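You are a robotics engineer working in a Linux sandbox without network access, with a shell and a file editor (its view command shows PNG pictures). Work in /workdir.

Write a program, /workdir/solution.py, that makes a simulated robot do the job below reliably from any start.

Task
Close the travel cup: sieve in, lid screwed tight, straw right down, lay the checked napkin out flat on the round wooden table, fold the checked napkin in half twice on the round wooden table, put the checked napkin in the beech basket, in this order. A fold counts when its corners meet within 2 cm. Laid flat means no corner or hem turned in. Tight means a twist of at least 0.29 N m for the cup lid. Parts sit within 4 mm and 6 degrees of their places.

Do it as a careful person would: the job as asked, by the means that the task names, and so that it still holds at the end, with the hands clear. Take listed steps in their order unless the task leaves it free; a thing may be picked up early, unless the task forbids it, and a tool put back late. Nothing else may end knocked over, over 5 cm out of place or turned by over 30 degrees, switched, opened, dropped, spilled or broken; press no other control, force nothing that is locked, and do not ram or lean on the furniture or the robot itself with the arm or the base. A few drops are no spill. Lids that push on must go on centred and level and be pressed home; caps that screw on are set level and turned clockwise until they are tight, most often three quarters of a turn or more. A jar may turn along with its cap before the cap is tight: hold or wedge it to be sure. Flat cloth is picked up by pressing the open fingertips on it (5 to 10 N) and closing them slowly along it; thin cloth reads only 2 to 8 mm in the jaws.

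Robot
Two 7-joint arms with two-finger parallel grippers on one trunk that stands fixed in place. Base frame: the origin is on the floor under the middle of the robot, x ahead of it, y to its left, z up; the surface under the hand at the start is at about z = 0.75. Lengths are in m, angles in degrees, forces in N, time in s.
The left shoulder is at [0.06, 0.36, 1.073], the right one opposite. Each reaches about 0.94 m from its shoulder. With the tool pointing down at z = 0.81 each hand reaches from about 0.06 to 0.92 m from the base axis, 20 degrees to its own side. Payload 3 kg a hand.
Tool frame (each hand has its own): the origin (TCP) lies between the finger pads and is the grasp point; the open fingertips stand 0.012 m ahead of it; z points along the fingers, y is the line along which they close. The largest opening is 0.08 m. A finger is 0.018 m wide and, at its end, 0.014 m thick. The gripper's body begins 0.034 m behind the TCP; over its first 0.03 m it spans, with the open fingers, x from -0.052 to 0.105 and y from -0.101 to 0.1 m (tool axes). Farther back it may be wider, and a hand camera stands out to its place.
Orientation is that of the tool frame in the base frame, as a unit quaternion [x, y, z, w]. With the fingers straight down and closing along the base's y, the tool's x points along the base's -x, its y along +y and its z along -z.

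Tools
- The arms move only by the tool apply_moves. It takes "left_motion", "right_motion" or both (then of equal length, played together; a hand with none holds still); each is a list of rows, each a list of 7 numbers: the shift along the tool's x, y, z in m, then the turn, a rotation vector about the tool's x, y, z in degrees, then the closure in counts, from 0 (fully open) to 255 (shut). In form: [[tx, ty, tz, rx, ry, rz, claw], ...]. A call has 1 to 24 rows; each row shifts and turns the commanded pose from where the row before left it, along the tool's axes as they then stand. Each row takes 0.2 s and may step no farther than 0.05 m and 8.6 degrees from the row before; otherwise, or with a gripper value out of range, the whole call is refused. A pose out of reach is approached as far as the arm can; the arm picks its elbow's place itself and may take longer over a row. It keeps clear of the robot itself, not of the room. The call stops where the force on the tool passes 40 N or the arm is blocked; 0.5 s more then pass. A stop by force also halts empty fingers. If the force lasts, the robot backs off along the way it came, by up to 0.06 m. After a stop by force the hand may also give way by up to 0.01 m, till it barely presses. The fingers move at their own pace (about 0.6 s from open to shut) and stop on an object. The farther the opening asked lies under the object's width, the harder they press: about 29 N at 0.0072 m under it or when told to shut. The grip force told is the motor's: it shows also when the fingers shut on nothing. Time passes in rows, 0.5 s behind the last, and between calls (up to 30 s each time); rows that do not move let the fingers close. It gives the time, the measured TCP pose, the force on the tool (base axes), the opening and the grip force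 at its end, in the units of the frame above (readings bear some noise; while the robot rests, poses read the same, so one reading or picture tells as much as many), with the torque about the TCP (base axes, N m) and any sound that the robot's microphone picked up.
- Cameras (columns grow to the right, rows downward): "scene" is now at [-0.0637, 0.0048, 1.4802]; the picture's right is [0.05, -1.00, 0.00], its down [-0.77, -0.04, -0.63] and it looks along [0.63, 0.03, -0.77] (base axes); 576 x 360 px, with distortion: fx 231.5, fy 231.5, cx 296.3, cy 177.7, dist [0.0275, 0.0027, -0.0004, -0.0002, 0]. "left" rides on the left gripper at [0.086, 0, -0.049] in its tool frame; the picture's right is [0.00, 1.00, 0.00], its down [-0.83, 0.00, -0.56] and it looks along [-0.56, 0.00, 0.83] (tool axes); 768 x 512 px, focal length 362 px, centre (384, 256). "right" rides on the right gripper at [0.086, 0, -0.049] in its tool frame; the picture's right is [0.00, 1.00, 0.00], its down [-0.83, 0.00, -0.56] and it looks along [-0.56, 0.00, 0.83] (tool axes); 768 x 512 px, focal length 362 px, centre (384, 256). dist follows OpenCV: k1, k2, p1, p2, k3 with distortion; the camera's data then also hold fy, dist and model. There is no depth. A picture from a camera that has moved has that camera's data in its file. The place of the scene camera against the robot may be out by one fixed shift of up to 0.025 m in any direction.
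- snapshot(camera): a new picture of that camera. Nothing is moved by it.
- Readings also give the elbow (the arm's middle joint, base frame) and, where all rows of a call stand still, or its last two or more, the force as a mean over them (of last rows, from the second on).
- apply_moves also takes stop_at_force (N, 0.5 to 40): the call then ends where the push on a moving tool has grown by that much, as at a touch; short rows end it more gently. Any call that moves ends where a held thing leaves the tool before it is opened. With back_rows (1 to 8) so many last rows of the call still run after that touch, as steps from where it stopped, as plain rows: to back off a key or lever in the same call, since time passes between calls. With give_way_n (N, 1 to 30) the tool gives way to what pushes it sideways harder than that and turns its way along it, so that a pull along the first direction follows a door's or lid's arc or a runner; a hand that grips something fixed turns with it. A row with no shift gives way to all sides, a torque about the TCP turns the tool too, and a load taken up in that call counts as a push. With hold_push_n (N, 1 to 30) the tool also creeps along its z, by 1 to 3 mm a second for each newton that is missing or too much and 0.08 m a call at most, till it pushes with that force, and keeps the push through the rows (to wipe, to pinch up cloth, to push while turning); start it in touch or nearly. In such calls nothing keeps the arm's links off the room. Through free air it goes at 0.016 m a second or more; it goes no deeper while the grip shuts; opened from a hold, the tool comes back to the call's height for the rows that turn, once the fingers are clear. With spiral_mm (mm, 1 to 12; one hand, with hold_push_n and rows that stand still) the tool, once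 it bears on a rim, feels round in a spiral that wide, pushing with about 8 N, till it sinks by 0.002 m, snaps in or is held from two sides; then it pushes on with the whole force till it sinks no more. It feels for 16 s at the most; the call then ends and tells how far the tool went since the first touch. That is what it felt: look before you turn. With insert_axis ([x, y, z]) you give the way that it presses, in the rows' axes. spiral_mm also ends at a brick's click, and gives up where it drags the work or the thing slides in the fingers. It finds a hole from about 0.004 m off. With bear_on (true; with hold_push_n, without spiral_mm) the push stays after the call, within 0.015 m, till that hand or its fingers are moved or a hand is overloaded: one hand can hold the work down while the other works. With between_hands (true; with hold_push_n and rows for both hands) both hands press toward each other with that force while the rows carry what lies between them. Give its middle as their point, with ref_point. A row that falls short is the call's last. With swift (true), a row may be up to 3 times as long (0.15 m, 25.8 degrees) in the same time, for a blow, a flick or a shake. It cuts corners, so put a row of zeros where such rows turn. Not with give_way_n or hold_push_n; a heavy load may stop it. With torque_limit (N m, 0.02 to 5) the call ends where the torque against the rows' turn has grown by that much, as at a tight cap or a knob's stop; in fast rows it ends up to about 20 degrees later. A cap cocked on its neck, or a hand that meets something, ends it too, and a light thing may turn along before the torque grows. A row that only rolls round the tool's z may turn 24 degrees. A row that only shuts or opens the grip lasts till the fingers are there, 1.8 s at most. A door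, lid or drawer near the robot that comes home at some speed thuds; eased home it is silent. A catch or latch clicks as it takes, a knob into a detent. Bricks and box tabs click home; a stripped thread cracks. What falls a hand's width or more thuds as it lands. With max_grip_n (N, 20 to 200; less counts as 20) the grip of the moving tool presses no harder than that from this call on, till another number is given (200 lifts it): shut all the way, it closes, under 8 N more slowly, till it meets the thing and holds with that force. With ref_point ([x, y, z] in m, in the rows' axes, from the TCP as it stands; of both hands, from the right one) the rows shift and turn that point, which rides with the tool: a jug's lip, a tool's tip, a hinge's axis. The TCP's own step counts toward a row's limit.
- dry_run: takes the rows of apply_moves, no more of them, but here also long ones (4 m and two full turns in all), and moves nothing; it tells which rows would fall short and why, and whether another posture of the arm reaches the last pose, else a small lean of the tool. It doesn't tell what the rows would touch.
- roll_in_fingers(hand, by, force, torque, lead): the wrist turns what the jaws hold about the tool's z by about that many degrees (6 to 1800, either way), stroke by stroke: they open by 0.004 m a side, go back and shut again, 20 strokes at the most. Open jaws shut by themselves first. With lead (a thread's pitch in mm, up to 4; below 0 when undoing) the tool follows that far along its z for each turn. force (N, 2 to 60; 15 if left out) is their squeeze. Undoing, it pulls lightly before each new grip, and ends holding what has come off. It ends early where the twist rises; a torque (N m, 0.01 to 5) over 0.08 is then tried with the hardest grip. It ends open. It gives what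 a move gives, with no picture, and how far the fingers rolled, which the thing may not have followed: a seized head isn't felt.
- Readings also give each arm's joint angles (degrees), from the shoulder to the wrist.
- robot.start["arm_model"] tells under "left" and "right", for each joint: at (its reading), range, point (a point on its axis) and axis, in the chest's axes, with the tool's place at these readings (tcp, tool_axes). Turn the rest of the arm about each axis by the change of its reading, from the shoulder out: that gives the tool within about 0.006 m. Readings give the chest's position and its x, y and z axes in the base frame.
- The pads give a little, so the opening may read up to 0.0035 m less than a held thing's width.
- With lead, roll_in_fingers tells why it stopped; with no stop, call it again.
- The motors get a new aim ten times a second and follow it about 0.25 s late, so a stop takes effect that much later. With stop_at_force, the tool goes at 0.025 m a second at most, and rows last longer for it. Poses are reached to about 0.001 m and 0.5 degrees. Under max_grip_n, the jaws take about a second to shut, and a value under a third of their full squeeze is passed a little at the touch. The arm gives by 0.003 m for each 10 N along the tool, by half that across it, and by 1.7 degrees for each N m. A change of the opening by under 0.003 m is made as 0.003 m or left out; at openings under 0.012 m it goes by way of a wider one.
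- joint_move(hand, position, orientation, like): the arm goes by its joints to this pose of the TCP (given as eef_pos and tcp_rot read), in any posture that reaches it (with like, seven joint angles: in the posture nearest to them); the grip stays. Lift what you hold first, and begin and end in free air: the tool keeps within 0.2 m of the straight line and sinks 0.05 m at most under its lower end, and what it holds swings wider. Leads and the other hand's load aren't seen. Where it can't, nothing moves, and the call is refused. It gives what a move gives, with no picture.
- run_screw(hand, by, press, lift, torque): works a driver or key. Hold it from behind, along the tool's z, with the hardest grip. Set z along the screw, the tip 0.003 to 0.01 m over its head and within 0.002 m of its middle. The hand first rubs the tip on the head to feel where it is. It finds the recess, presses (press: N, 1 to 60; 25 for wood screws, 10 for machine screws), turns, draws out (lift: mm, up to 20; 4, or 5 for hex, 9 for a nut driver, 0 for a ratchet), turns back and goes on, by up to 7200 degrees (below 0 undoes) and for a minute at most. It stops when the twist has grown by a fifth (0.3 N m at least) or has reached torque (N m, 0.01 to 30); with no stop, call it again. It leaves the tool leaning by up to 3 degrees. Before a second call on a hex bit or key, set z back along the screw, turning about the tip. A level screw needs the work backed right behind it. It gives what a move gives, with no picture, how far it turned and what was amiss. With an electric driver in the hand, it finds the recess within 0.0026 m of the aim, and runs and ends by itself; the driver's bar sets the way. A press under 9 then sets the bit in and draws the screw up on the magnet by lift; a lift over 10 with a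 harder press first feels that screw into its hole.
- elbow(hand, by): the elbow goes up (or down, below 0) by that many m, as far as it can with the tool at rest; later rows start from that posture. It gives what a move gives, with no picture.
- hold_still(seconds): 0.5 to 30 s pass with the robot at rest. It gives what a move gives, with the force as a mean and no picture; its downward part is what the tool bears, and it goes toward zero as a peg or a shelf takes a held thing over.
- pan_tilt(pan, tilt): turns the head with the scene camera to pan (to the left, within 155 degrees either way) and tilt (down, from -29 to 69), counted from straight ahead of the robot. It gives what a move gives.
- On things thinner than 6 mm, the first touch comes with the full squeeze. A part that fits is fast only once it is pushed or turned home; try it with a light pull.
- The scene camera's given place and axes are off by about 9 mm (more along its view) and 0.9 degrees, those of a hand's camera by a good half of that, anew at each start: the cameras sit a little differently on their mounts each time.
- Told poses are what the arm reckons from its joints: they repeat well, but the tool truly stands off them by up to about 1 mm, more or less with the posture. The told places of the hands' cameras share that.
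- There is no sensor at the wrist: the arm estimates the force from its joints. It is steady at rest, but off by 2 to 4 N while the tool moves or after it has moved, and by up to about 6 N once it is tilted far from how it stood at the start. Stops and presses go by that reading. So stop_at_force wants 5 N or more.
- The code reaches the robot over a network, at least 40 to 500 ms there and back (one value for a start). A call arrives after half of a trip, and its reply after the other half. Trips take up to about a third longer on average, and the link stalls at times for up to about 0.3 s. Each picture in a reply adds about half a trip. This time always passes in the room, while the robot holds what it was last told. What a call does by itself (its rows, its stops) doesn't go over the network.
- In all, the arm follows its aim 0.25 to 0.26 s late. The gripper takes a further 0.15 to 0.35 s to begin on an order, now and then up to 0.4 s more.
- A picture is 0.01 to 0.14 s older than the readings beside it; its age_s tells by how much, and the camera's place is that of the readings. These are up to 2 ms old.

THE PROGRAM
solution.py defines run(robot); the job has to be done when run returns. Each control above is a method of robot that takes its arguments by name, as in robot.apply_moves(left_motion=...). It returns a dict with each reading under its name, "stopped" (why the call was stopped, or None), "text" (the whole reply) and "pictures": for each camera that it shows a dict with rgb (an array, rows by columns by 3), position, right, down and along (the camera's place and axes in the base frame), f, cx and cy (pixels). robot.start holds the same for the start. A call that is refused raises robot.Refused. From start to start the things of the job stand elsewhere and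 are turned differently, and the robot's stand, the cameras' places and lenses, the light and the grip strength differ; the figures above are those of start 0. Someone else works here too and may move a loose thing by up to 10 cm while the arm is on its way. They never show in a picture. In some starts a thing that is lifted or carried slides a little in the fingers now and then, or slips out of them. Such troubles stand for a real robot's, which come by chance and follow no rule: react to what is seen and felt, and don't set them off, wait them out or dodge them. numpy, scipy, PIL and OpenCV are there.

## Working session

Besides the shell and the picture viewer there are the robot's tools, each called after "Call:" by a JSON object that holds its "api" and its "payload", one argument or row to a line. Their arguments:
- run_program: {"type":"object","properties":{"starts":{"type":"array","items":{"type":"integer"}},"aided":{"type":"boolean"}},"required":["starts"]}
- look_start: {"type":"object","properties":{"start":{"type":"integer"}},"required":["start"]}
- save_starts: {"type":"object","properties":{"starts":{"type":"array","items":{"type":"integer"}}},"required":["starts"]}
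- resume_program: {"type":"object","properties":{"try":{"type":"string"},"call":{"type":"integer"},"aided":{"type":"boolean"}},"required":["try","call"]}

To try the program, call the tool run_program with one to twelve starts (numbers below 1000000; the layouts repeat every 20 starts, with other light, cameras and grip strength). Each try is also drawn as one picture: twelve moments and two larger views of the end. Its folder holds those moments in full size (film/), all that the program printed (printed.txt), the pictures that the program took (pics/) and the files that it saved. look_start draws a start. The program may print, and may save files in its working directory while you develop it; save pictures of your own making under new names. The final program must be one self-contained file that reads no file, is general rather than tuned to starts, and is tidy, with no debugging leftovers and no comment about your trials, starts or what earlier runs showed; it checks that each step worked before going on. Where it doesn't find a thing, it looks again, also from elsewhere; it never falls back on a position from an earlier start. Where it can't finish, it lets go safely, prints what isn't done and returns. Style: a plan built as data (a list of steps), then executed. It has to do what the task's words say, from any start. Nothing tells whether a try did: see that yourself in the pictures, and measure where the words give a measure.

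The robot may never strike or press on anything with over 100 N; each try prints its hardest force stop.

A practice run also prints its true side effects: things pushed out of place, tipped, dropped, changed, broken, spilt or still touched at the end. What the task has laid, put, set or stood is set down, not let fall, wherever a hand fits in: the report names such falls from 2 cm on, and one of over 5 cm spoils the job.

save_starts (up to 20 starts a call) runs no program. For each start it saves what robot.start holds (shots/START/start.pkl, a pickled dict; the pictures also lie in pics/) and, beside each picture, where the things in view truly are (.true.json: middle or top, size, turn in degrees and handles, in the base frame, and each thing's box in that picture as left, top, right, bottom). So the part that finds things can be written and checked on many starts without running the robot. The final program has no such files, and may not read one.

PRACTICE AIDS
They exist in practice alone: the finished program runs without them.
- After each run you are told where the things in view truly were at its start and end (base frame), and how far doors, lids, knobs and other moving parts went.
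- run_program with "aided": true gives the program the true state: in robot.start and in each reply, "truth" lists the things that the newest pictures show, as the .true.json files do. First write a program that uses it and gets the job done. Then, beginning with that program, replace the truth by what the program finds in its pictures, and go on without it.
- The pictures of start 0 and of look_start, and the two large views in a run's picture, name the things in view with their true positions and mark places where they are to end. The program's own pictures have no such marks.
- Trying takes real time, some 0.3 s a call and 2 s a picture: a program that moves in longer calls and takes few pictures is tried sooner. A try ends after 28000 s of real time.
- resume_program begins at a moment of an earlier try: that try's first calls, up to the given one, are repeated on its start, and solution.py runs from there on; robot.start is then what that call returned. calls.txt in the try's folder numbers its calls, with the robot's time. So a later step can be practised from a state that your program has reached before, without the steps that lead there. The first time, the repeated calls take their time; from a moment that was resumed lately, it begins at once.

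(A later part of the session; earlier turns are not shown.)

```bash
cd /workdir && ls -la . src tools tmp | head -150 && wc -l src/* && cat tools/build.sh
```

```text
.:
total 116
drwxr-xr-x  10 agent agent  4096 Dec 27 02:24 .
drwxr-xr-x  22 root  root   4096 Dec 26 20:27 ..
drwxr-xr-x   2 agent agent  4096 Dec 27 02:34 __pycache__
drwxr-xr-x   2 agent agent  4096 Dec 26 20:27 pics
drwxr-xr-x 138 agent agent  4096 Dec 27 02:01 runs
drwxr-xr-x  22 agent agent  4096 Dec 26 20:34 shots
-rw-r--r--   1 agent agent 66944 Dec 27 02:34 solution.py
drwxr-xr-x   2 agent agent  4096 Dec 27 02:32 src
drwxr-xr-x   3 agent agent  4096 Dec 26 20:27 start0
drwxr-xr-x   7 agent agent  4096 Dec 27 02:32 tmp
drwxr-xr-x   2 agent agent  4096 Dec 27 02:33 tools

src:
total 92
drwxr-xr-x  2 agent agent  4096 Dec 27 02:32 .
drwxr-xr-x 10 agent agent  4096 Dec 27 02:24 ..
-rw-r--r--  1 agent agent  2608 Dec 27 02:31 a_head.py
-rw-r--r--  1 agent agent 10410 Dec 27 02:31 b_vision.py
-rw-r--r--  1 agent agent  2552 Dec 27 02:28 c_things.py
-rw-r--r--  1 agent agent  5657 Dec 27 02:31 d_napkin.py
-rw-r--r--  1 agent agent  9299 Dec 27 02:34 e_arms.py
-rw-r--r--  1 agent agent  6556 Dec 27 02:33 f_scene.py
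-rw-r--r--  1 agent agent 23657 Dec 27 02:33 h_cloth.py
-rw-r--r--  1 agent agent   628 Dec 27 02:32 y_plan.py
-rw-r--r--  1 agent agent  4290 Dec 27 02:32 z_practice.py

tmp:
total 10184
drwxr-xr-x  7 agent agent    4096 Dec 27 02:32 .
drwxr-xr-x 10 agent agent    4096 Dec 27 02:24 ..
-rw-r--r--  1 agent agent 3658941 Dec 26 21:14 a.png
-rw-r--r--  1 agent agent 1759646 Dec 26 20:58 b.png
-rw-r--r--  1 agent agent    2961 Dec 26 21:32 cal.py
-rw-r--r--  1 agent agent    2149 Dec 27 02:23 cal021.pkl
-rw-r--r--  1 agent agent    2149 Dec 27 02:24 cal021b.pkl
-rw-r--r--  1 agent agent    4097 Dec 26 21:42 cal2.py
drwxr-xr-x  2 agent agent    4096 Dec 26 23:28 cnt15_0
drwxr-xr-x  2 agent agent    4096 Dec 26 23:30 cnt15_1
drwxr-xr-x  2 agent agent    4096 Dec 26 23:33 cnt15_2
drwxr-xr-x  2 agent agent    4096 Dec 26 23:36 cnt16_0
drwxr-xr-x  2 agent agent    4096 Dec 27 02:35 dry
-rw-r--r--  1 agent agent    9035 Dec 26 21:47 e10.py
-rw-r--r--  1 agent agent    1353 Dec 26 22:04 e11.py
-rw-r--r--  1 agent agent    9809 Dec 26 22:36 e12.py
-rw-r--r--  1 agent agent   10172 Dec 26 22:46 e13.py
-rw-r--r--  1 agent agent    3973 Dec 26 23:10 e14.py
-rw-r--r--  1 agent agent    1723 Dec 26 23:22 e15.py
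-rw-r--r--  1 agent agent    1311 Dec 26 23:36 e16.py
-rw-r--r--  1 agent agent    3946 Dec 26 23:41 e17.py
-rw-r--r--  1 agent agent    5019 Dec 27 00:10 e18.py
-rw-r--r--  1 agent agent    4284 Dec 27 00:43 e19.py
-rw-r--r--  1 agent agent    1724 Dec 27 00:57 e20.py
-rw-r--r--  1 agent agent    2640 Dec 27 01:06 e21.py
-rw-r--r--  1 agent agent    1094 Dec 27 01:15 e22.py
-rw-r--r--  1 agent agent    3218 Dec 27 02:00 e23.py
-rw-r--r--  1 agent agent    4470 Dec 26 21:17 e7.py
-rw-r--r--  1 agent agent    3238 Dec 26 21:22 e8.py
-rw-r--r--  1 agent agent    5296 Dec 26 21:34 e9.py
-rw-r--r--  1 agent agent 2338561 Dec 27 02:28 m.png
-rw-r--r--  1 agent agent 2447795 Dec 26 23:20 m2.png
-rw-r--r--  1 agent agent     494 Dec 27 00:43 r19.py
-rw-r--r--  1 agent agent     440 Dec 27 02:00 r21.py
-rw-r--r--  1 agent agent     708 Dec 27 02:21 v1.py
-rw-r--r--  1 agent agent     765 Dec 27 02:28 v10.py
-rw-r--r--  1 agent agent     450 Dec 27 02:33 v11.py
-rw-r--r--  1 agent agent     905 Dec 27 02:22 v2.py
-rw-r--r--  1 agent agent     597 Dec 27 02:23 v3.py
-rw-r--r--  1 agent agent    1041 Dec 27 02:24 v4.py
-rw-r--r--  1 agent agent     617 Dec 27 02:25 v5.py
-rw-r--r--  1 agent agent    1581 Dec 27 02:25 v6.py
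-rw-r--r--  1 agent agent    1155 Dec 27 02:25 v7.py
-rw-r--r--  1 agent agent     565 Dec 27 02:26 v8.py
-rw-r--r--  1 agent agent    1031 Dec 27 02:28 v9.py
-rw-r--r--  1 agent agent    1287 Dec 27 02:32 x32.py

tools:
total 100
drwxr-xr-x  2 agent agent 4096 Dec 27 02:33 .
drwxr-xr-x 10 agent agent 4096 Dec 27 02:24 ..
-rw-r--r--  1 agent agent 8893 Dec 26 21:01 base0.py
-rw-r--r--  1 agent agent 6879 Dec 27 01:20 base1.py
-rwxr-xr-x  1 agent agent  291 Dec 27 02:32 build.sh
-rw-r--r--  1 agent agent 2459 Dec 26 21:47 cloth1.py
-rw-r--r--  1 agent agent 8725 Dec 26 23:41 cloth2.py
-rw-r--r--  1 agent agent 7081 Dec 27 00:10 cloth3.py
-rw-r--r--  1 agent agent 1038 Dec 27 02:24 dev.py
-rw-r--r--  1 agent agent 1212 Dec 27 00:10 fake.py
-rw-r--r--  1 agent agent  860 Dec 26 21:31 kin.py
-rwxr-xr-x  1 agent agent  166 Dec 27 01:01 last.sh
-rw-r--r--  1 agent agent  880 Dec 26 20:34 montage.py
-rw-r--r--  1 agent agent  565 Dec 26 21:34 sh.py
-rwxr-xr-x  1 agent agent  155 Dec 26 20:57 short.sh
-rw-r--r--  1 agent agent 5011 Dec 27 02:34 smoke.py
-rw-r--r--  1 agent agent  934 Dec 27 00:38 snaps.py
-rw-r--r--  1 agent agent 1555 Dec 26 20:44 vis.py
   80 src/a_head.py
  222 src/b_vision.py
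   46 src/c_things.py
   92 src/d_napkin.py
  181 src/e_arms.py
  118 src/f_scene.py
  417 src/h_cloth.py
   14 src/y_plan.py
   55 src/z_practice.py
 1225 total
#!/bin/bash
# build.sh [experiment file] : solution.py from src parts (+ practice wrapper and experiment)
cd /workdir
if [ -n "$1" ]; then cat src/[a-y]_*.py src/z_practice.py $1 > solution.py; else cat src/[a-y]_*.py > solution.py; fi
python3 -m py_compile solution.py && wc -l solution.py
```

```bash
cd /workdir && cat src/a_head.py src/b_vision.py src/c_things.py
```

```text
"""Close the travel cup, then flatten, fold and stow the checked napkin.

Lengths are in metres, angles in degrees, forces in newtons, places in the base frame.
"""
import itertools
import re
from collections import namedtuple

import cv2
import numpy as np
from scipy import ndimage
from scipy.optimize import differential_evolution, least_squares
from scipy.sparse import coo_matrix
from scipy.sparse.csgraph import connected_components
from scipy.spatial.transform import Rotation

TABLE = 0.75
UP = np.array([0.0, 0.0, 1.0])
HANDS = ("left", "right")
SIDE = {"left": 1, "right": -1}


class Failed(Exception):
    """A step did not come out as it should."""


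# ---------------------------------------------------------------- geometry

def unit(azimuth):
    return np.array([np.cos(np.radians(azimuth)), np.sin(np.radians(azimuth)), 0.0])


def heading(vector):
    return np.degrees(np.arctan2(vector[1], vector[0]))


def wrap(angle, middle=0.0, period=360.0):
    return (angle - middle + period / 2) % period - period / 2 + middle


def at(point, z=0.0):
    """The point at another height."""
    return np.array([point[0], point[1], z])


def length(vector):
    return np.linalg.norm(vector, axis=-1)


def normed(vector):
    return vector / np.maximum(length(vector), 1e-12)[..., None]


def circles(*rings, count=48):
    """Points on level circles about the z axis, each given as (radius, height)."""
    return np.array([radius * unit(a) + z * UP for radius, z in rings for a in np.arange(count) * 360 / count])


def rectangle(long, wide, rounding):
    """Points on the corners of a level, rounded rectangle."""
    arc = circles((rounding, 0.0), count=16)
    shifts = [(x * (long / 2 - rounding), y * (wide / 2 - rounding), 0) for x in (-1, 1) for y in (-1, 1)]
    return np.vstack([arc + shift for shift in shifts])


def placed(points, pose):
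    """The points of a body at a pose: a shift and a rotation vector in degrees."""
    return Rotation.from_rotvec(pose[3:], degrees=True).apply(points) + pose[:3]


def hull(points, flat, count):
    """Evenly spread points and outward normals of the convex outline of `flat`, the 2-d image of `points`."""
    order = cv2.convexHull(flat.astype(np.float32), returnPoints=False)[:, 0]
    order = np.r_[order, order[0]]
    sides = np.diff(flat[order], axis=0)
    run = np.r_[0, np.cumsum(length(sides))]
    marks = (np.arange(count) + 0.5) / count * run[-1]
    normals = normed(sides[np.searchsorted(run, marks) - 1] @ [[0, -1], [1, 0]])
    return np.stack([np.interp(marks, run, column) for column in points[order].T], 1), normals


# ---------------------------------------------------------------- pictures

class View:
    """A picture with its camera.

    `mount` is the camera's shift and turn from where it is said to be; `fingers` are convex bodies in front of it.
    """

    def __init__(self, picture, mount=np.zeros(6), fingers=()):
        self.picture, self.fingers = picture, list(fingers)
        self.rgb = np.asarray(picture["rgb"], np.float32)
        self.f, self.middle = picture["f"], np.array([picture["cx"], picture["cy"]]) - 0.5
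        told = np.stack([picture["right"], picture["down"], picture["along"]], 1)
        self.position = picture["position"] + told @ mount[:3]
        self.axes = told @ Rotation.from_rotvec(mount[3:]).as_matrix()
        self.shades = {}

    def pixels(self, points):
        local = (points - self.position) @ self.axes
        return self.middle + self.f * local[..., :2] / np.maximum(local[..., 2:], 0.01)

    def rays(self, pixels):
        flat = (pixels - self.middle) / self.f
        return normed(np.concatenate([flat, np.ones_like(flat[..., :1])], -1) @ self.axes.T)

    def points(self, pixels, z):
        """Where the rays of these pixels pass the height z."""
        rays = self.rays(pixels)
        return self.position + rays * (z - self.position[2]) / np.minimum(rays[..., 2:], -0.01)

    def shows(self, pixels, others=()):
        """Which pixels lie in the picture and are hidden neither by the fingers nor by the other convex bodies."""
        clear = np.zeros(self.rgb.shape[:2], np.uint8)
        clear[3:-3, 3:-3] = 1
        for body in self.fingers + list(others):
            if ((body - self.position) @ self.axes[:, 2] > 0.01).all():
                cv2.fillConvexPoly(clear, cv2.convexHull(self.pixels(body).astype(np.int32)), 0)
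        columns, rows = np.moveaxis(np.clip(np.rint(pixels), 0, np.array(clear.shape[::-1]) - 1).astype(int), -1, 0)
        return clear[rows, columns] > 0

    def shade(self, colour):
        if colour not in self.shades:
            self.shades[colour] = colour(*np.moveaxis(cv2.GaussianBlur(self.rgb, (0, 0), 0.7) + 6, 2, 0))
        return self.shades[colour]

    def read(self, colour, pixels):
        pixels = pixels.astype(np.float32)
        return cv2.remap(self.shade(colour), pixels[..., 0], pixels[..., 1], cv2.INTER_LINEAR,
                         borderMode=cv2.BORDER_REPLICATE)


def dark(r, g, b):
    return -0.4 * np.log(r + g + b)


def light(r, g, b):
    return -dark(r, g, b)


def teal(r, g, b):
    return (np.minimum(g, 1.1 * b) - r - np.abs(g - b)) / (r + g + b)


def yellow(r, g, b):
    return (2 * np.minimum(r, g) - b - np.maximum(r, g)) / (r + g + b)


def orange(r, g, b):
    return (np.minimum(r - g, g - 0.6 * b) - b) / (r + g + b)


def grey(r, g, b):
    return (np.minimum(b, g) - np.maximum(r, g)) / (r + g + b)


def green(r, g, b):
    return (g - np.maximum(r, b)) / (r + g + b)


def pale(r, g, b):
    return (2 * g - r - b) / (r + g + b)


def grid(centre, reach, step):
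    """A level square of points round the centre; rows run along x and columns along y."""
    marks = np.arange(-reach, reach + step / 2, step)
    return centre + np.stack(np.meshgrid(marks, marks, [0.0], indexing="ij"), -1)[:, :, 0]


def feature_tracks(views):
    """Features that several views share, as (view number, track number, pixel) arrays."""
    sift = cv2.SIFT_create(2500, contrastThreshold=0.008, edgeThreshold=20)
    pixels, looks = [], []
    for view in views:
        keys, described = sift.detectAndCompute(view.rgb.mean(2).astype(np.uint8), None)
        pixels.append(np.array([key.pt for key in keys]) - 0.25)
        looks.append(np.sqrt(described / described.sum(1, keepdims=True)))
    first = np.cumsum([0] + [len(p) for p in pixels])
    links = []
    for i, j in itertools.combinations(range(len(views)), 2):
        pairs = np.array([(best.queryIdx, best.trainIdx) for best, other in cv2.BFMatcher().knnMatch(
            looks[i], looks[j], k=2) if best.distance < 0.8 * other.distance], int).reshape(-1, 2)
        a, b = pixels[i][pairs[:, 0]], pixels[j][pairs[:, 1]]
        p, q, base = views[i].rays(a), views[j].rays(b), views[j].position - views[i].position
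        n, m = np.cross(base, p), np.cross(base, q)
        coplanar = np.abs((n * q).sum(1)) < 0.05 * np.hypot(length(n), length(m))
        ahead = (n * np.cross(p, q)).sum(1) > 0
        links.append(pairs[coplanar & ahead & (length(a - b) > 5)] + [first[i], first[j]])
    links = np.vstack(links)
    track = connected_components(coo_matrix((np.ones(len(links)), links.T), (first[-1],) * 2), directed=False)[1]
    seen_in = np.repeat(np.arange(len(views)), np.diff(first))
    members = np.bincount(track)
    distinct = np.bincount(np.unique(track * len(views) + seen_in) // len(views))
    keep = ((members >= 2) & (members == distinct))[track]
    return seen_in[keep], np.unique(track[keep], return_inverse=True)[1], np.vstack(pixels)[keep]


def nearest_points(origins, rays, group):
    """For each group of rays, the point that lies nearest to them all."""
    across = np.eye(3) - rays[:, :, None] * rays[:, None, :]
    sums = np.zeros((group.max() + 1, 3, 3)) + 1e-9 * np.eye(3)
    pulls = np.zeros((group.max() + 1, 3))
    np.add.at(sums, group, across)
    np.add.at(pulls, group, np.einsum("nij,nj->ni", across, origins))
    return np.linalg.solve(sums, pulls[..., None])[..., 0]


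def calibrate(views):
    """The mount of a hand camera that makes its views of the room agree, and how many features bear it out."""
    seen_in, track, pixels = feature_tracks(views)
    origins = np.array([view.position for view in views])[seen_in]
    axes = np.array([view.axes for view in views])[seen_in]
    flat = (pixels - views[0].middle) / views[0].f
    local = normed(np.c_[flat, np.ones(len(flat))])

    def misses(mount, keep):
        origin = origins[keep] + axes[keep] @ mount[:3]
        turned = axes[keep] @ Rotation.from_rotvec(mount[3:]).as_matrix()
        points = nearest_points(origin, np.einsum("nij,nj->ni", turned, local[keep]), track[keep])
        seen = np.einsum("nji,nj->ni", turned, points[track[keep]] - origin)
        return views[0].f * (seen[:, :2] / seen[:, 2:] - flat[keep])

    mount, likely = np.zeros(6), np.repeat([0.005, 0.01], 3)
    for gate in (20, 4, 2):
        worst = np.zeros(track.max() + 1)
        np.maximum.at(worst, track, length(misses(mount, track >= 0)))
        keep = worst[track] < gate
        mount = least_squares(lambda x: np.r_[misses(x, keep).ravel(), 0.5 * x / likely], mount,
                              loss="cauchy", f_scale=gate / 4, x_scale=likely, max_nfev=15).x
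    return mount, keep.sum()


Shape = namedtuple("Shape", "points colour contrast step samples", defaults=(0.03, 0.001, 160))
Fit = namedtuple("Fit", "pose support")


def match(views, shape, centre, reach, turns=(0,)):
    """The pose near `centre`, at its height, where the shape's outline agrees best with the views' edges."""
    size = int(length(shape.points[:, :2]).max() / shape.step) + 2
    ground = grid(centre, reach + size * shape.step, shape.step)
    slopes, cover = np.zeros((2, *ground.shape[:2]), np.float32), np.full(ground.shape[:2], 0.7, np.float32)
    for view in views:
        pixels = view.pixels(ground)
        slope = np.array(np.gradient(cv2.GaussianBlur(view.read(shape.colour, pixels), (0, 0), 1.0)))
        shown = view.shows(pixels)
        slopes -= shown * slope / (np.hypot(*slope) + shape.contrast / 3)
        cover += shown
    best = (-np.inf, None)
    for turn in turns:
        turned = placed(shape.points, [0, 0, 0, 0, 0, turn])
        rim, normals = hull(turned, turned[:, :2], 8 * size)
        cells = tuple(np.rint(rim[:, :2] / shape.step).astype(int).T + size)
        score = 0
        for axis in (0, 1):
            kernel = np.zeros((2 * size + 1,) * 2, np.float32)
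            np.add.at(kernel, cells, normals[:, axis] / len(rim))
            score = score + cv2.matchTemplate(slopes[axis] / cover, kernel, cv2.TM_CCORR)
        row, column = np.unravel_index(score.argmax(), score.shape)
        if score.max() > best[0]:
            best = (score.max(), np.r_[ground[row + size, column + size], 0, 0, turn])
    return best[1]


def outline_edges(view, shape, pose, reach):
    """Body points on the shape's outline in a view, their normals, the edges found there and their strength."""
    below = placed(shape.points, pose) - view.position
    body, outward = hull(shape.points, below[:, :2] / np.maximum(-below[:, 2:], 0.005), shape.samples)
    points = placed(body, pose)
    pixels = view.pixels(points)
    along = view.pixels(points + 1e-4 * outward @ [[0, 1, 0], [-1, 0, 0]]) - pixels
    normals = normed(along @ [[0, 1], [-1, 0]])
    offsets = np.arange(-reach - 1, reach + 1.1, 0.25)
    profile = view.read(shape.colour, pixels[:, None] + offsets[:, None] * normals[:, None])
    fall = ndimage.gaussian_filter1d(profile[:, :-8] - profile[:, 8:], 2, axis=1)
    peak = (fall * np.exp(-0.5 * (offsets[4:-4] / reach) ** 2)).argmax(1)
    strength = fall[np.arange(len(peak)), peak] / shape.contrast
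    shown = view.shows(pixels)
    return body[shown], normals[shown], (pixels + offsets[4:-4][peak, None] * normals)[shown], strength[shown]


def fit(views, shape, pose, slack, reaches=(8, 4, 2)):
    """Draw the shape's outline onto the views' edges; `slack` is how far each number of the pose may be off.

    The support is, for each view, the share of its visible outline that lies on a clear edge.
    """
    guess, slack = np.array(pose, float), np.array(slack, float)
    change = np.zeros(6)

    def misses(change, edges):
        return [((view.pixels(placed(body, guess + slack * change)) - found) * normals).sum(1)
                for view, (body, normals, found, _) in zip(views, edges)]

    for reach in reaches:
        edges = [outline_edges(view, shape, guess + slack * change, reach) for view in views]
        clear = np.concatenate([edge[3] > 1 for edge in edges])
        change = least_squares(lambda x: np.r_[np.concatenate(misses(x, edges))[clear] / reach * 4, x],
                               change, loss="cauchy", max_nfev=12).x
    support = [np.sum((np.abs(miss) < 1.2) & (edge[3] > 1)) / max(len(miss), 40)
               for miss, edge in zip(misses(change, edges), edges)]
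    return Fit(guess + slack * change, np.array(support))


# ---------------------------------------------------------------- the rigid things

TRAY_FLOOR = TABLE + 0.004
TABLE_RADIUS = 0.505
CUP_HEIGHT, SIEVE_HEIGHT, LID_SKIRT, LID_HEIGHT, STRAW_LENGTH = 0.120, 0.039, 0.030, 0.040, 0.190

# The pose of a thing is that of the middle of its rim or top.
SHAPES = {
    "cup": Shape(circles((0.0237, 0.0)), dark),
    "sieve": Shape(circles((0.019, 0.0)), dark),
    "lid": Shape(circles((0.0305, 0.0), (0.0305, -LID_SKIRT)), yellow, 0.02),
    "straw": Shape(circles((0.004, 0.0), (0.004, -0.14), count=12), orange),
    "tray": Shape(np.vstack([rectangle(0.202, 0.182, 0.01), rectangle(0.198, 0.178, 0.01) - 0.011 * UP]),
                  grey, 0.03, 0.002),
    "basket": Shape(rectangle(0.232, 0.232, 0.02), pale, 0.015, 0.002),
    "table": Shape(circles((TABLE_RADIUS, 0.0), count=240), light, 0.02, 0.004, 900),
}
STANDING = {"cup": TRAY_FLOOR + CUP_HEIGHT, "sieve": TRAY_FLOOR + SIEVE_HEIGHT, "lid": TRAY_FLOOR + LID_SKIRT,
            "straw": TRAY_FLOOR + STRAW_LENGTH, "tray": TABLE + 0.011, "basket": TABLE + 0.038, "table": TABLE}
TURNS = {"tray": range(-90, 90, 3), "basket": range(-45, 45, 3)}


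def find(views, name, near, reach, z=None):
    """The fit of a thing that stands upright within `reach` of a place, with its top at z."""
    shape, centre = SHAPES[name], at(near, STANDING[name] if z is None else z)
    if name == "straw":
        ground, votes = grid(centre, reach, 0.002), 0
        for view, depth in itertools.product(views, np.arange(0.005, 0.14, 0.01)):
            pixels = view.pixels(ground - depth * UP)
            votes = votes + view.shows(pixels) * np.clip(view.read(orange, pixels), 0, 0.1)
        pose = np.r_[ground[np.unravel_index(votes.argmax(), votes.shape)], 0, 0, 0]
        return fit(views, shape, pose, [0.005, 0.005, 0.0, 1, 1, 0], (3, 2))
    pose = match(views, shape, centre, reach, TURNS.get(name, (0,)))
    return fit(views, shape, pose, [0.005, 0.005, 0.0, 0, 0, 3 * (name in TURNS)])


def blob(view, colour, level, z):
    """Where the biggest patch of a colour lies within the arms' reach, if there is one."""
    ground = grid(at((0.6, 0.0), z), 0.7, 0.005)
    pixels = view.pixels(ground)
    patch = view.shows(pixels) & (view.read(colour, pixels) > level) & (length(ground[..., :2]) < 1.0)
    labels, count = ndimage.label(ndimage.binary_dilation(patch, iterations=3))
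    sizes = ndimage.sum(patch, labels, range(1, count + 1))
    return ground[patch & (labels == 1 + sizes.argmax())].mean(0) if count and sizes.max() > 20 else None
```

```bash
cd /workdir && cat src/d_napkin.py src/e_arms.py
```

```text
# ---------------------------------------------------------------- the napkin

NAPKIN = 0.33
CHECK = NAPKIN / 10
STRIPE = 0.0105

Corner = namedtuple("Corner", "tip inward white_hems doubt")


class Napkin:
    """The napkin as one view shows it: its outline at height z, counter-clockwise in 1 mm steps."""

    def __init__(self, view, near, others=(), z=TABLE + 0.001):
        self.view, self.z = view, z
        ground = grid(at(near, z), 0.35, 0.001)
        pixels = view.pixels(ground)
        free = view.shows(pixels, others).astype(np.uint8)
        checks = cv2.morphologyEx(free & (view.read(green, pixels) > 0.035), cv2.MORPH_OPEN, np.ones((3, 3)))
        if checks.sum() < 1500:
            raise Failed("the napkin is not in view")
        away, tone = cv2.distanceTransform(1 - checks, cv2.DIST_L2, 5), view.read(pale, pixels)
        wood = np.median(tone[(free > 0) & (away > 18) & (away < 40)])
        cloth = ndimage.binary_fill_holes((free > 0) & (away < 17) & (tone > wood + 0.035))
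        labels, count = ndimage.label(cv2.morphologyEx(cloth.astype(np.uint8), cv2.MORPH_OPEN, np.ones((2, 2))))
        cloth = labels == 1 + np.argmax(ndimage.sum(checks, labels, range(1, count + 1)))
        rim = max(cv2.findContours(cloth.astype(np.uint8), cv2.RETR_EXTERNAL, cv2.CHAIN_APPROX_NONE)[0], key=len)
        rim = ndimage.gaussian_filter1d(ground[rim[:, 0, 1], rim[:, 0, 0]], 1.0, axis=0, mode="wrap")
        run = np.r_[0, np.cumsum(length(np.diff(rim, axis=0)))]
        self.outline = np.stack([np.interp(np.arange(0, run[-1], 0.001), run, column) for column in rim.T], 1)
        self.area, self.middle = cloth.sum() * 1e-6, ground[cloth].mean(0)
        self.whole = view.shows(view.pixels(self.middle + 1.03 * (self.outline - self.middle))).all()
        self.green_level = 0.45 * np.median(view.read(green, pixels)[cloth & (checks > 0)])
        labels, count = ndimage.label(ndimage.binary_erosion(cloth & self.is_green(ground), iterations=2))
        sizes = np.bincount(labels.ravel())[1:]
        self.checks = int(np.sum((sizes > 130) & (sizes < 650)))

    def is_green(self, points):
        return self.view.read(green, self.view.pixels(points)) > self.green_level

    def corners(self):
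        """The napkin's own corners that lie open: square, sharp, and with the checks running along their hems."""
        outline, found = self.outline, []
        ahead, behind = np.roll(outline, -15, 0) - outline, np.roll(outline, 15, 0) - outline
        angles = (heading(behind.T) - heading(ahead.T)) % 360
        for i in np.nonzero((angles == ndimage.minimum_filter1d(angles, 31, mode="wrap")) & (angles < 130))[0]:
            hems = [outline[(i + way * np.arange(4, 26)) % len(outline)] for way in (1, -1)]
            ways = [np.linalg.svd(hem - hem.mean(0))[2][0] for hem in hems]
            ways = [way * np.sign(way @ (hem.mean(0) - outline[i])) for way, hem in zip(ways, hems)]
            back = np.linalg.lstsq(np.stack([ways[0], -ways[1]], 1), hems[1].mean(0) - hems[0].mean(0), rcond=None)[0]
            tip = hems[0].mean(0) + back[0] * ways[0]
            s, t = np.meshgrid(*[np.arange(0.003, 0.029, 0.001)] * 2)
            seen = self.is_green(tip + s[..., None] * ways[0] + t[..., None] * ways[1])
            bands = {True: lambda d: d > STRIPE, False: lambda d: d < CHECK - STRIPE}
            wrong, white = min((np.mean(seen != (bands[a](s) & bands[b](t))), a + b) for a in bands for b in bands)
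            doubt = wrong + abs(ways[0] @ ways[1]) / 2 + 30 * length(outline - tip).min()
            found.append(Corner(tip, heading(ways[0] + ways[1]), white, doubt))
        return sorted(found, key=lambda corner: corner.doubt)

    def edge(self, point, outward, band=0.008):
        """The outline's farthest place from `point` in a direction."""
        offsets = self.outline - point
        near = (np.abs(offsets @ np.cross(UP, outward)) < band) & (offsets @ outward > 0)
        if not near.any():
            raise Failed("the napkin does not lie where it should")
        return at(point + np.percentile(offsets[near] @ outward, 75) * outward, self.z)

    def tip(self, near, outward, within=0.04):
        """The outline's outermost point near a place, or None where it cannot be seen."""
        points = self.outline[length((self.outline - near)[:, :2]) < within]
        if not len(points):
            return None
        tip = points[(points @ outward).argmax()]
        clear = self.view.shows(self.view.pixels(tip + circles((0.004, 0.0), count=8))).all()
        return tip if clear and length((tip - near)[:2]) < within - 0.003 else None

    def quad(self, azimuth):
        """Where the four sides meet: far left, far right, near right and near left, looking along the azimuth."""
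        box = cv2.minAreaRect((self.outline[:, :2] * 1000).astype(np.float32))
        forward, lines = wrap(box[2], azimuth, 90), []
        for side in range(4):
            outward, along = unit(forward + 90 - 90 * side), unit(forward - 90 * side)
            out, run = self.outline @ outward, self.outline @ along
            facing = normed(np.roll(self.outline, 6, 0) - np.roll(self.outline, -6, 0)) @ along > 0.85
            keep = facing & (out > out.max() - 0.04)
            if keep.sum() < 40:
                raise Failed("the napkin has no straight sides")
            slope, offset = np.polyfit(run[keep], out[keep], 1)
            lines.append(np.r_[(outward - slope * along)[:2], offset])
        pairs = np.array([[lines[side], lines[(side + 1) % 4]] for side in range(4)])
        return np.array([at(np.linalg.solve(pair[:, :2], pair[:, 2]), self.z) for pair in pairs])


# ---------------------------------------------------------------- the arms
#
# A waypoint is a dict. "to" and "z" give the grasp point and "by" shifts it; "azimuth" is the direction in which
# the hand's camera stands out and "turn" changes it; "lean" is the level vector, in degrees, toward which the
# fingers lean from straight down; "jaws" is the opening; "rows" is the least number of rows to take.

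SHOULDER = {"left": np.array([0.06, 0.36, 1.073]), "right": np.array([0.06, -0.36, 1.073])}
MID_AZIMUTH = {"left": 100.0, "right": 240.0}
CAMERA_PLACE, CAMERA_TILT = np.array([0.086, 0.0, -0.049]), 34.2
OPEN, LEVEL = 0.08, np.zeros(3)
PARK = {"left": dict(to=(0.42, 0.30, 1.08), azimuth=110, lean=LEVEL, jaws=OPEN),
        "right": dict(to=(0.50, -0.55, 1.08), azimuth=200, lean=LEVEL, jaws=OPEN)}


def tool_axes(azimuth, lean):
    upright = np.stack([unit(azimuth), unit(azimuth - 90), -UP], 1)
    return Rotation.from_rotvec([lean[1], -lean[0], 0], degrees=True).as_matrix() @ upright


def hand_boxes(jaws):
    """The hand as boxes in the tool's axes, each with its least and greatest x, y and z; the last four are fingers."""
    y = jaws / 2
    return np.array([[-.031, .031, -.102, .102, -.11, -.034], [-.053, 0, -.019, .019, -.085, -.043],
                     [.068, .106, -.016, .016, -.075, -.034], [0, .08, -.008, .008, -.10, -.05],
                     [-.046, .046, -.02, .02, -.3, -.1], [-.036, .036, -.036, .036, -.3, -.1],
                     [-.02, .02, -.046, .046, -.3, -.1],
                     [-.01, .01, y, y + .015, -.01, .012], [-.012, .012, y, y + .026, -.034, -.008],
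                     [-.01, .01, -y - .015, -y, -.01, .012], [-.012, .012, -y - .026, -y, -.034, -.008]])


def clearance(points, pose):
    """How near the hand at a full waypoint comes to any of the points."""
    local = ((points - pose["to"]) @ tool_axes(pose["azimuth"], pose["lean"]))[:, None]
    boxes = hand_boxes(pose.get("jaws", OPEN))
    return length(np.maximum(np.maximum(boxes[:, 0::2] - local, local - boxes[:, 1::2]), 0)).min()


def spare_reach(hand, pose):
    """How far the wrist at a full waypoint stays from the far and the near end of the arm's reach."""
    fingers = tool_axes(pose["azimuth"], pose["lean"])[:, 2]
    wrist = pose["to"] - 0.207 * fingers - SHOULDER[hand]
    stretch = np.hypot(wrist @ fingers, length(np.cross(wrist, fingers)) - 0.088)
    return min(0.719 - stretch, stretch - 0.215)


def reaching(hand, place, azimuth, toward=None, spare=0.008):
    """The waypoint at a place with the least lean, along `toward`, that leaves the arm some reach to spare."""
    toward = normed(at(place - SHOULDER[hand])) if toward is None else toward
    poses = [dict(to=place, azimuth=azimuth, lean=angle * toward) for angle in sorted(range(-35, 66), key=abs)]
    return (next((pose for pose in poses if spare_reach(hand, pose) >= spare), None)
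            or max(poses, key=lambda pose: spare_reach(hand, pose)))


def within_reach(hand, pose):
    """The waypoint, shifted level toward or away from the shoulder if the arm would not get there."""
    outward = normed(at(pose["to"] - SHOULDER[hand]))
    poses = [dict(pose, to=pose["to"] + 0.01 * shift * outward) for shift in sorted(range(-30, 20), key=abs)]
    return next((shifted for shifted in poses if spare_reach(hand, shifted) > 0.02), pose)


def looking_at(target, distance, azimuth, lean=0.0, above=12.0):
    """The waypoint from which the hand's camera sees the target that many degrees above its picture's middle."""
    angle = np.radians(CAMERA_TILT - above)
    sight = CAMERA_PLACE + distance * np.array([-np.sin(angle), 0, np.cos(angle)])
    lean = lean * unit(azimuth)
    return dict(to=target - tool_axes(azimuth, lean) @ sight, azimuth=azimuth, lean=lean)


class Arms:
    """Leads the hands through waypoints and keeps track of what they were last told."""

    def __init__(self, robot):
        self.robot, self.state = robot, robot.start
        self.aim = {hand: self.measured(hand) for hand in HANDS}

    def place(self, hand):
        return np.array(self.state[hand + "_eef_pos"])

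    def axes(self, hand):
        return Rotation.from_quat(self.state[hand + "_tcp_rot"]).as_matrix()

    def width(self, hand):
        return self.state[hand + "_width"]

    def measured(self, hand):
        """The hand's state as a vector: place, azimuth, lean and opening."""
        camera, _, fingers = self.axes(hand).T
        lean = normed(fingers[:2]) * np.degrees(np.arctan2(length(fingers[:2]), -fingers[2]))
        azimuth = heading(Rotation.from_rotvec([-lean[1], lean[0], 0], degrees=True).apply(camera))
        return np.r_[self.place(hand), wrap(azimuth, MID_AZIMUTH[hand]), lean, self.width(hand)]

    def bodies(self, hand):
        """The corners of the hand's boxes, where they now are."""
        corners = [list(itertools.product(*box.reshape(3, 2))) for box in hand_boxes(self.width(hand))]
        return self.place(hand) + np.array(corners) @ self.axes(hand).T

    @staticmethod
    def waypoint(aim):
        return dict(to=aim[:3], azimuth=aim[3], lean=at(aim[4:6]), jaws=aim[6])

    @staticmethod
    def advanced(hand, aim, way):
        aim = aim.copy()
        to = way.get("to", ())
        aim[:len(to)] = to
        aim[2] = way.get("z", aim[2])
        aim[:3] += way.get("by", 0)
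        aim[3] = wrap(way.get("azimuth", aim[3]), MID_AZIMUTH[hand]) + way.get("turn", 0)
        aim[4:6] = way.get("lean", aim[4:6])[:2]
        aim[6] = way.get("jaws", aim[6])
        return aim

    def paths(self, ways, step=0.04, turn=8):
        """The aims, row by row, that take the hands through their waypoints together."""
        paths = {hand: [self.aim[hand]] for hand in ways}
        for stage in itertools.zip_longest(*ways.values(), fillvalue={}):
            goals = [self.advanced(hand, paths[hand][-1], way) for hand, way in zip(ways, stage)]
            changes = np.array([goal - paths[hand][-1] for hand, goal in zip(ways, goals)])
            rows = max(max(way.get("rows", 1) for way in stage), length(changes[:, :3]).max() / step,
                       (np.abs(changes[:, 3]) + length(changes[:, 4:6])).max() / turn)
            for hand, goal in zip(ways, goals):
                paths[hand] += list(np.linspace(paths[hand][-1], goal, int(np.ceil(rows - 1e-6)) + 1)[1:])
        return paths

    @staticmethod
    def row(before, after):
        axes = tool_axes(before[3], before[4:6])
        turn = Rotation.from_matrix(axes.T @ tool_axes(after[3], after[4:6])).as_rotvec(degrees=True)
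        return np.r_[axes.T @ (after - before)[:3], turn].tolist() + [round(255 * (1 - np.clip(after[6] / OPEN, 0, 1)))]

    def aim_after(self, hand, path, push):
        """What the hand is told once a call along this path has ended."""
        now, stop, aim = self.measured(hand), self.state["stopped"], path[-1].copy()
        if stop:
            row = re.search(r"row (\d+)", stop)
            last = min(int(row.group(1)), len(path) - 1) if row else len(path) - 1
            aim, step = path[last].copy(), path[last] - path[last - 1]
            if "row's line" in stop and step[:3].any():
                aim[:6] += step[:6] * ((now - aim)[:3] @ step[:3]) / (step[:3] @ step[:3])
            else:
                aim[:6] = now[:6]
        elif push:
            fingers = tool_axes(aim[3], aim[4:6])[:, 2]
            aim[:3] += fingers * ((now - aim)[:3] @ fingers + 0.0003 * push)
        elif length(self.state[hand + "_force"]) < 8:
            for part, tolerance in ((slice(0, 3), 0.0016), (slice(3, 6), 1.0)):
                if np.abs(now - aim)[part].max() > tolerance:
                    aim[part] = now[part]
        return aim

    def feel(self, ways, step=0.04, turn=8, **options):
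        """Move the hands, each through its list of waypoints; returns why they were stopped, or None."""
        paths = self.paths(ways, step, turn)
        for first in range(0, max(map(len, paths.values())) - 1, 24):
            parts = {hand: path[first:first + 25] for hand, path in paths.items()}
            motions = {hand + "_motion": list(map(self.row, part, part[1:])) for hand, part in parts.items()}
            self.state = self.robot.apply_moves(**motions, **options)
            for hand, part in parts.items():
                self.aim[hand] = self.aim_after(hand, part, options.get("hold_push_n"))
            if self.state["stopped"]:
                return self.state["stopped"]
        return None

    def move(self, ways, step=0.04, turn=8, **options):
        """As `feel`, for moves that have to arrive."""
        goals = {hand: path[-1] for hand, path in self.paths(ways, step, turn).items()}
        stop = self.feel(ways, step, turn, **options)
        if stop:
            raise Failed("a move was stopped: " + stop.split(";")[0])
        for hand, goal in goals.items():
            if length((self.place(hand) - goal[:3])[:2 if "hold_push_n" in options else 3]) > 0.012:
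                raise Failed(f"the {hand} hand fell short of its place")

    def go(self, hand, *way, **options):
        self.move({hand: way}, **options)

    def each(self, hands, *way, **options):
        """Move several hands through the same waypoints."""
        self.move({hand: way for hand in hands}, **options)
```

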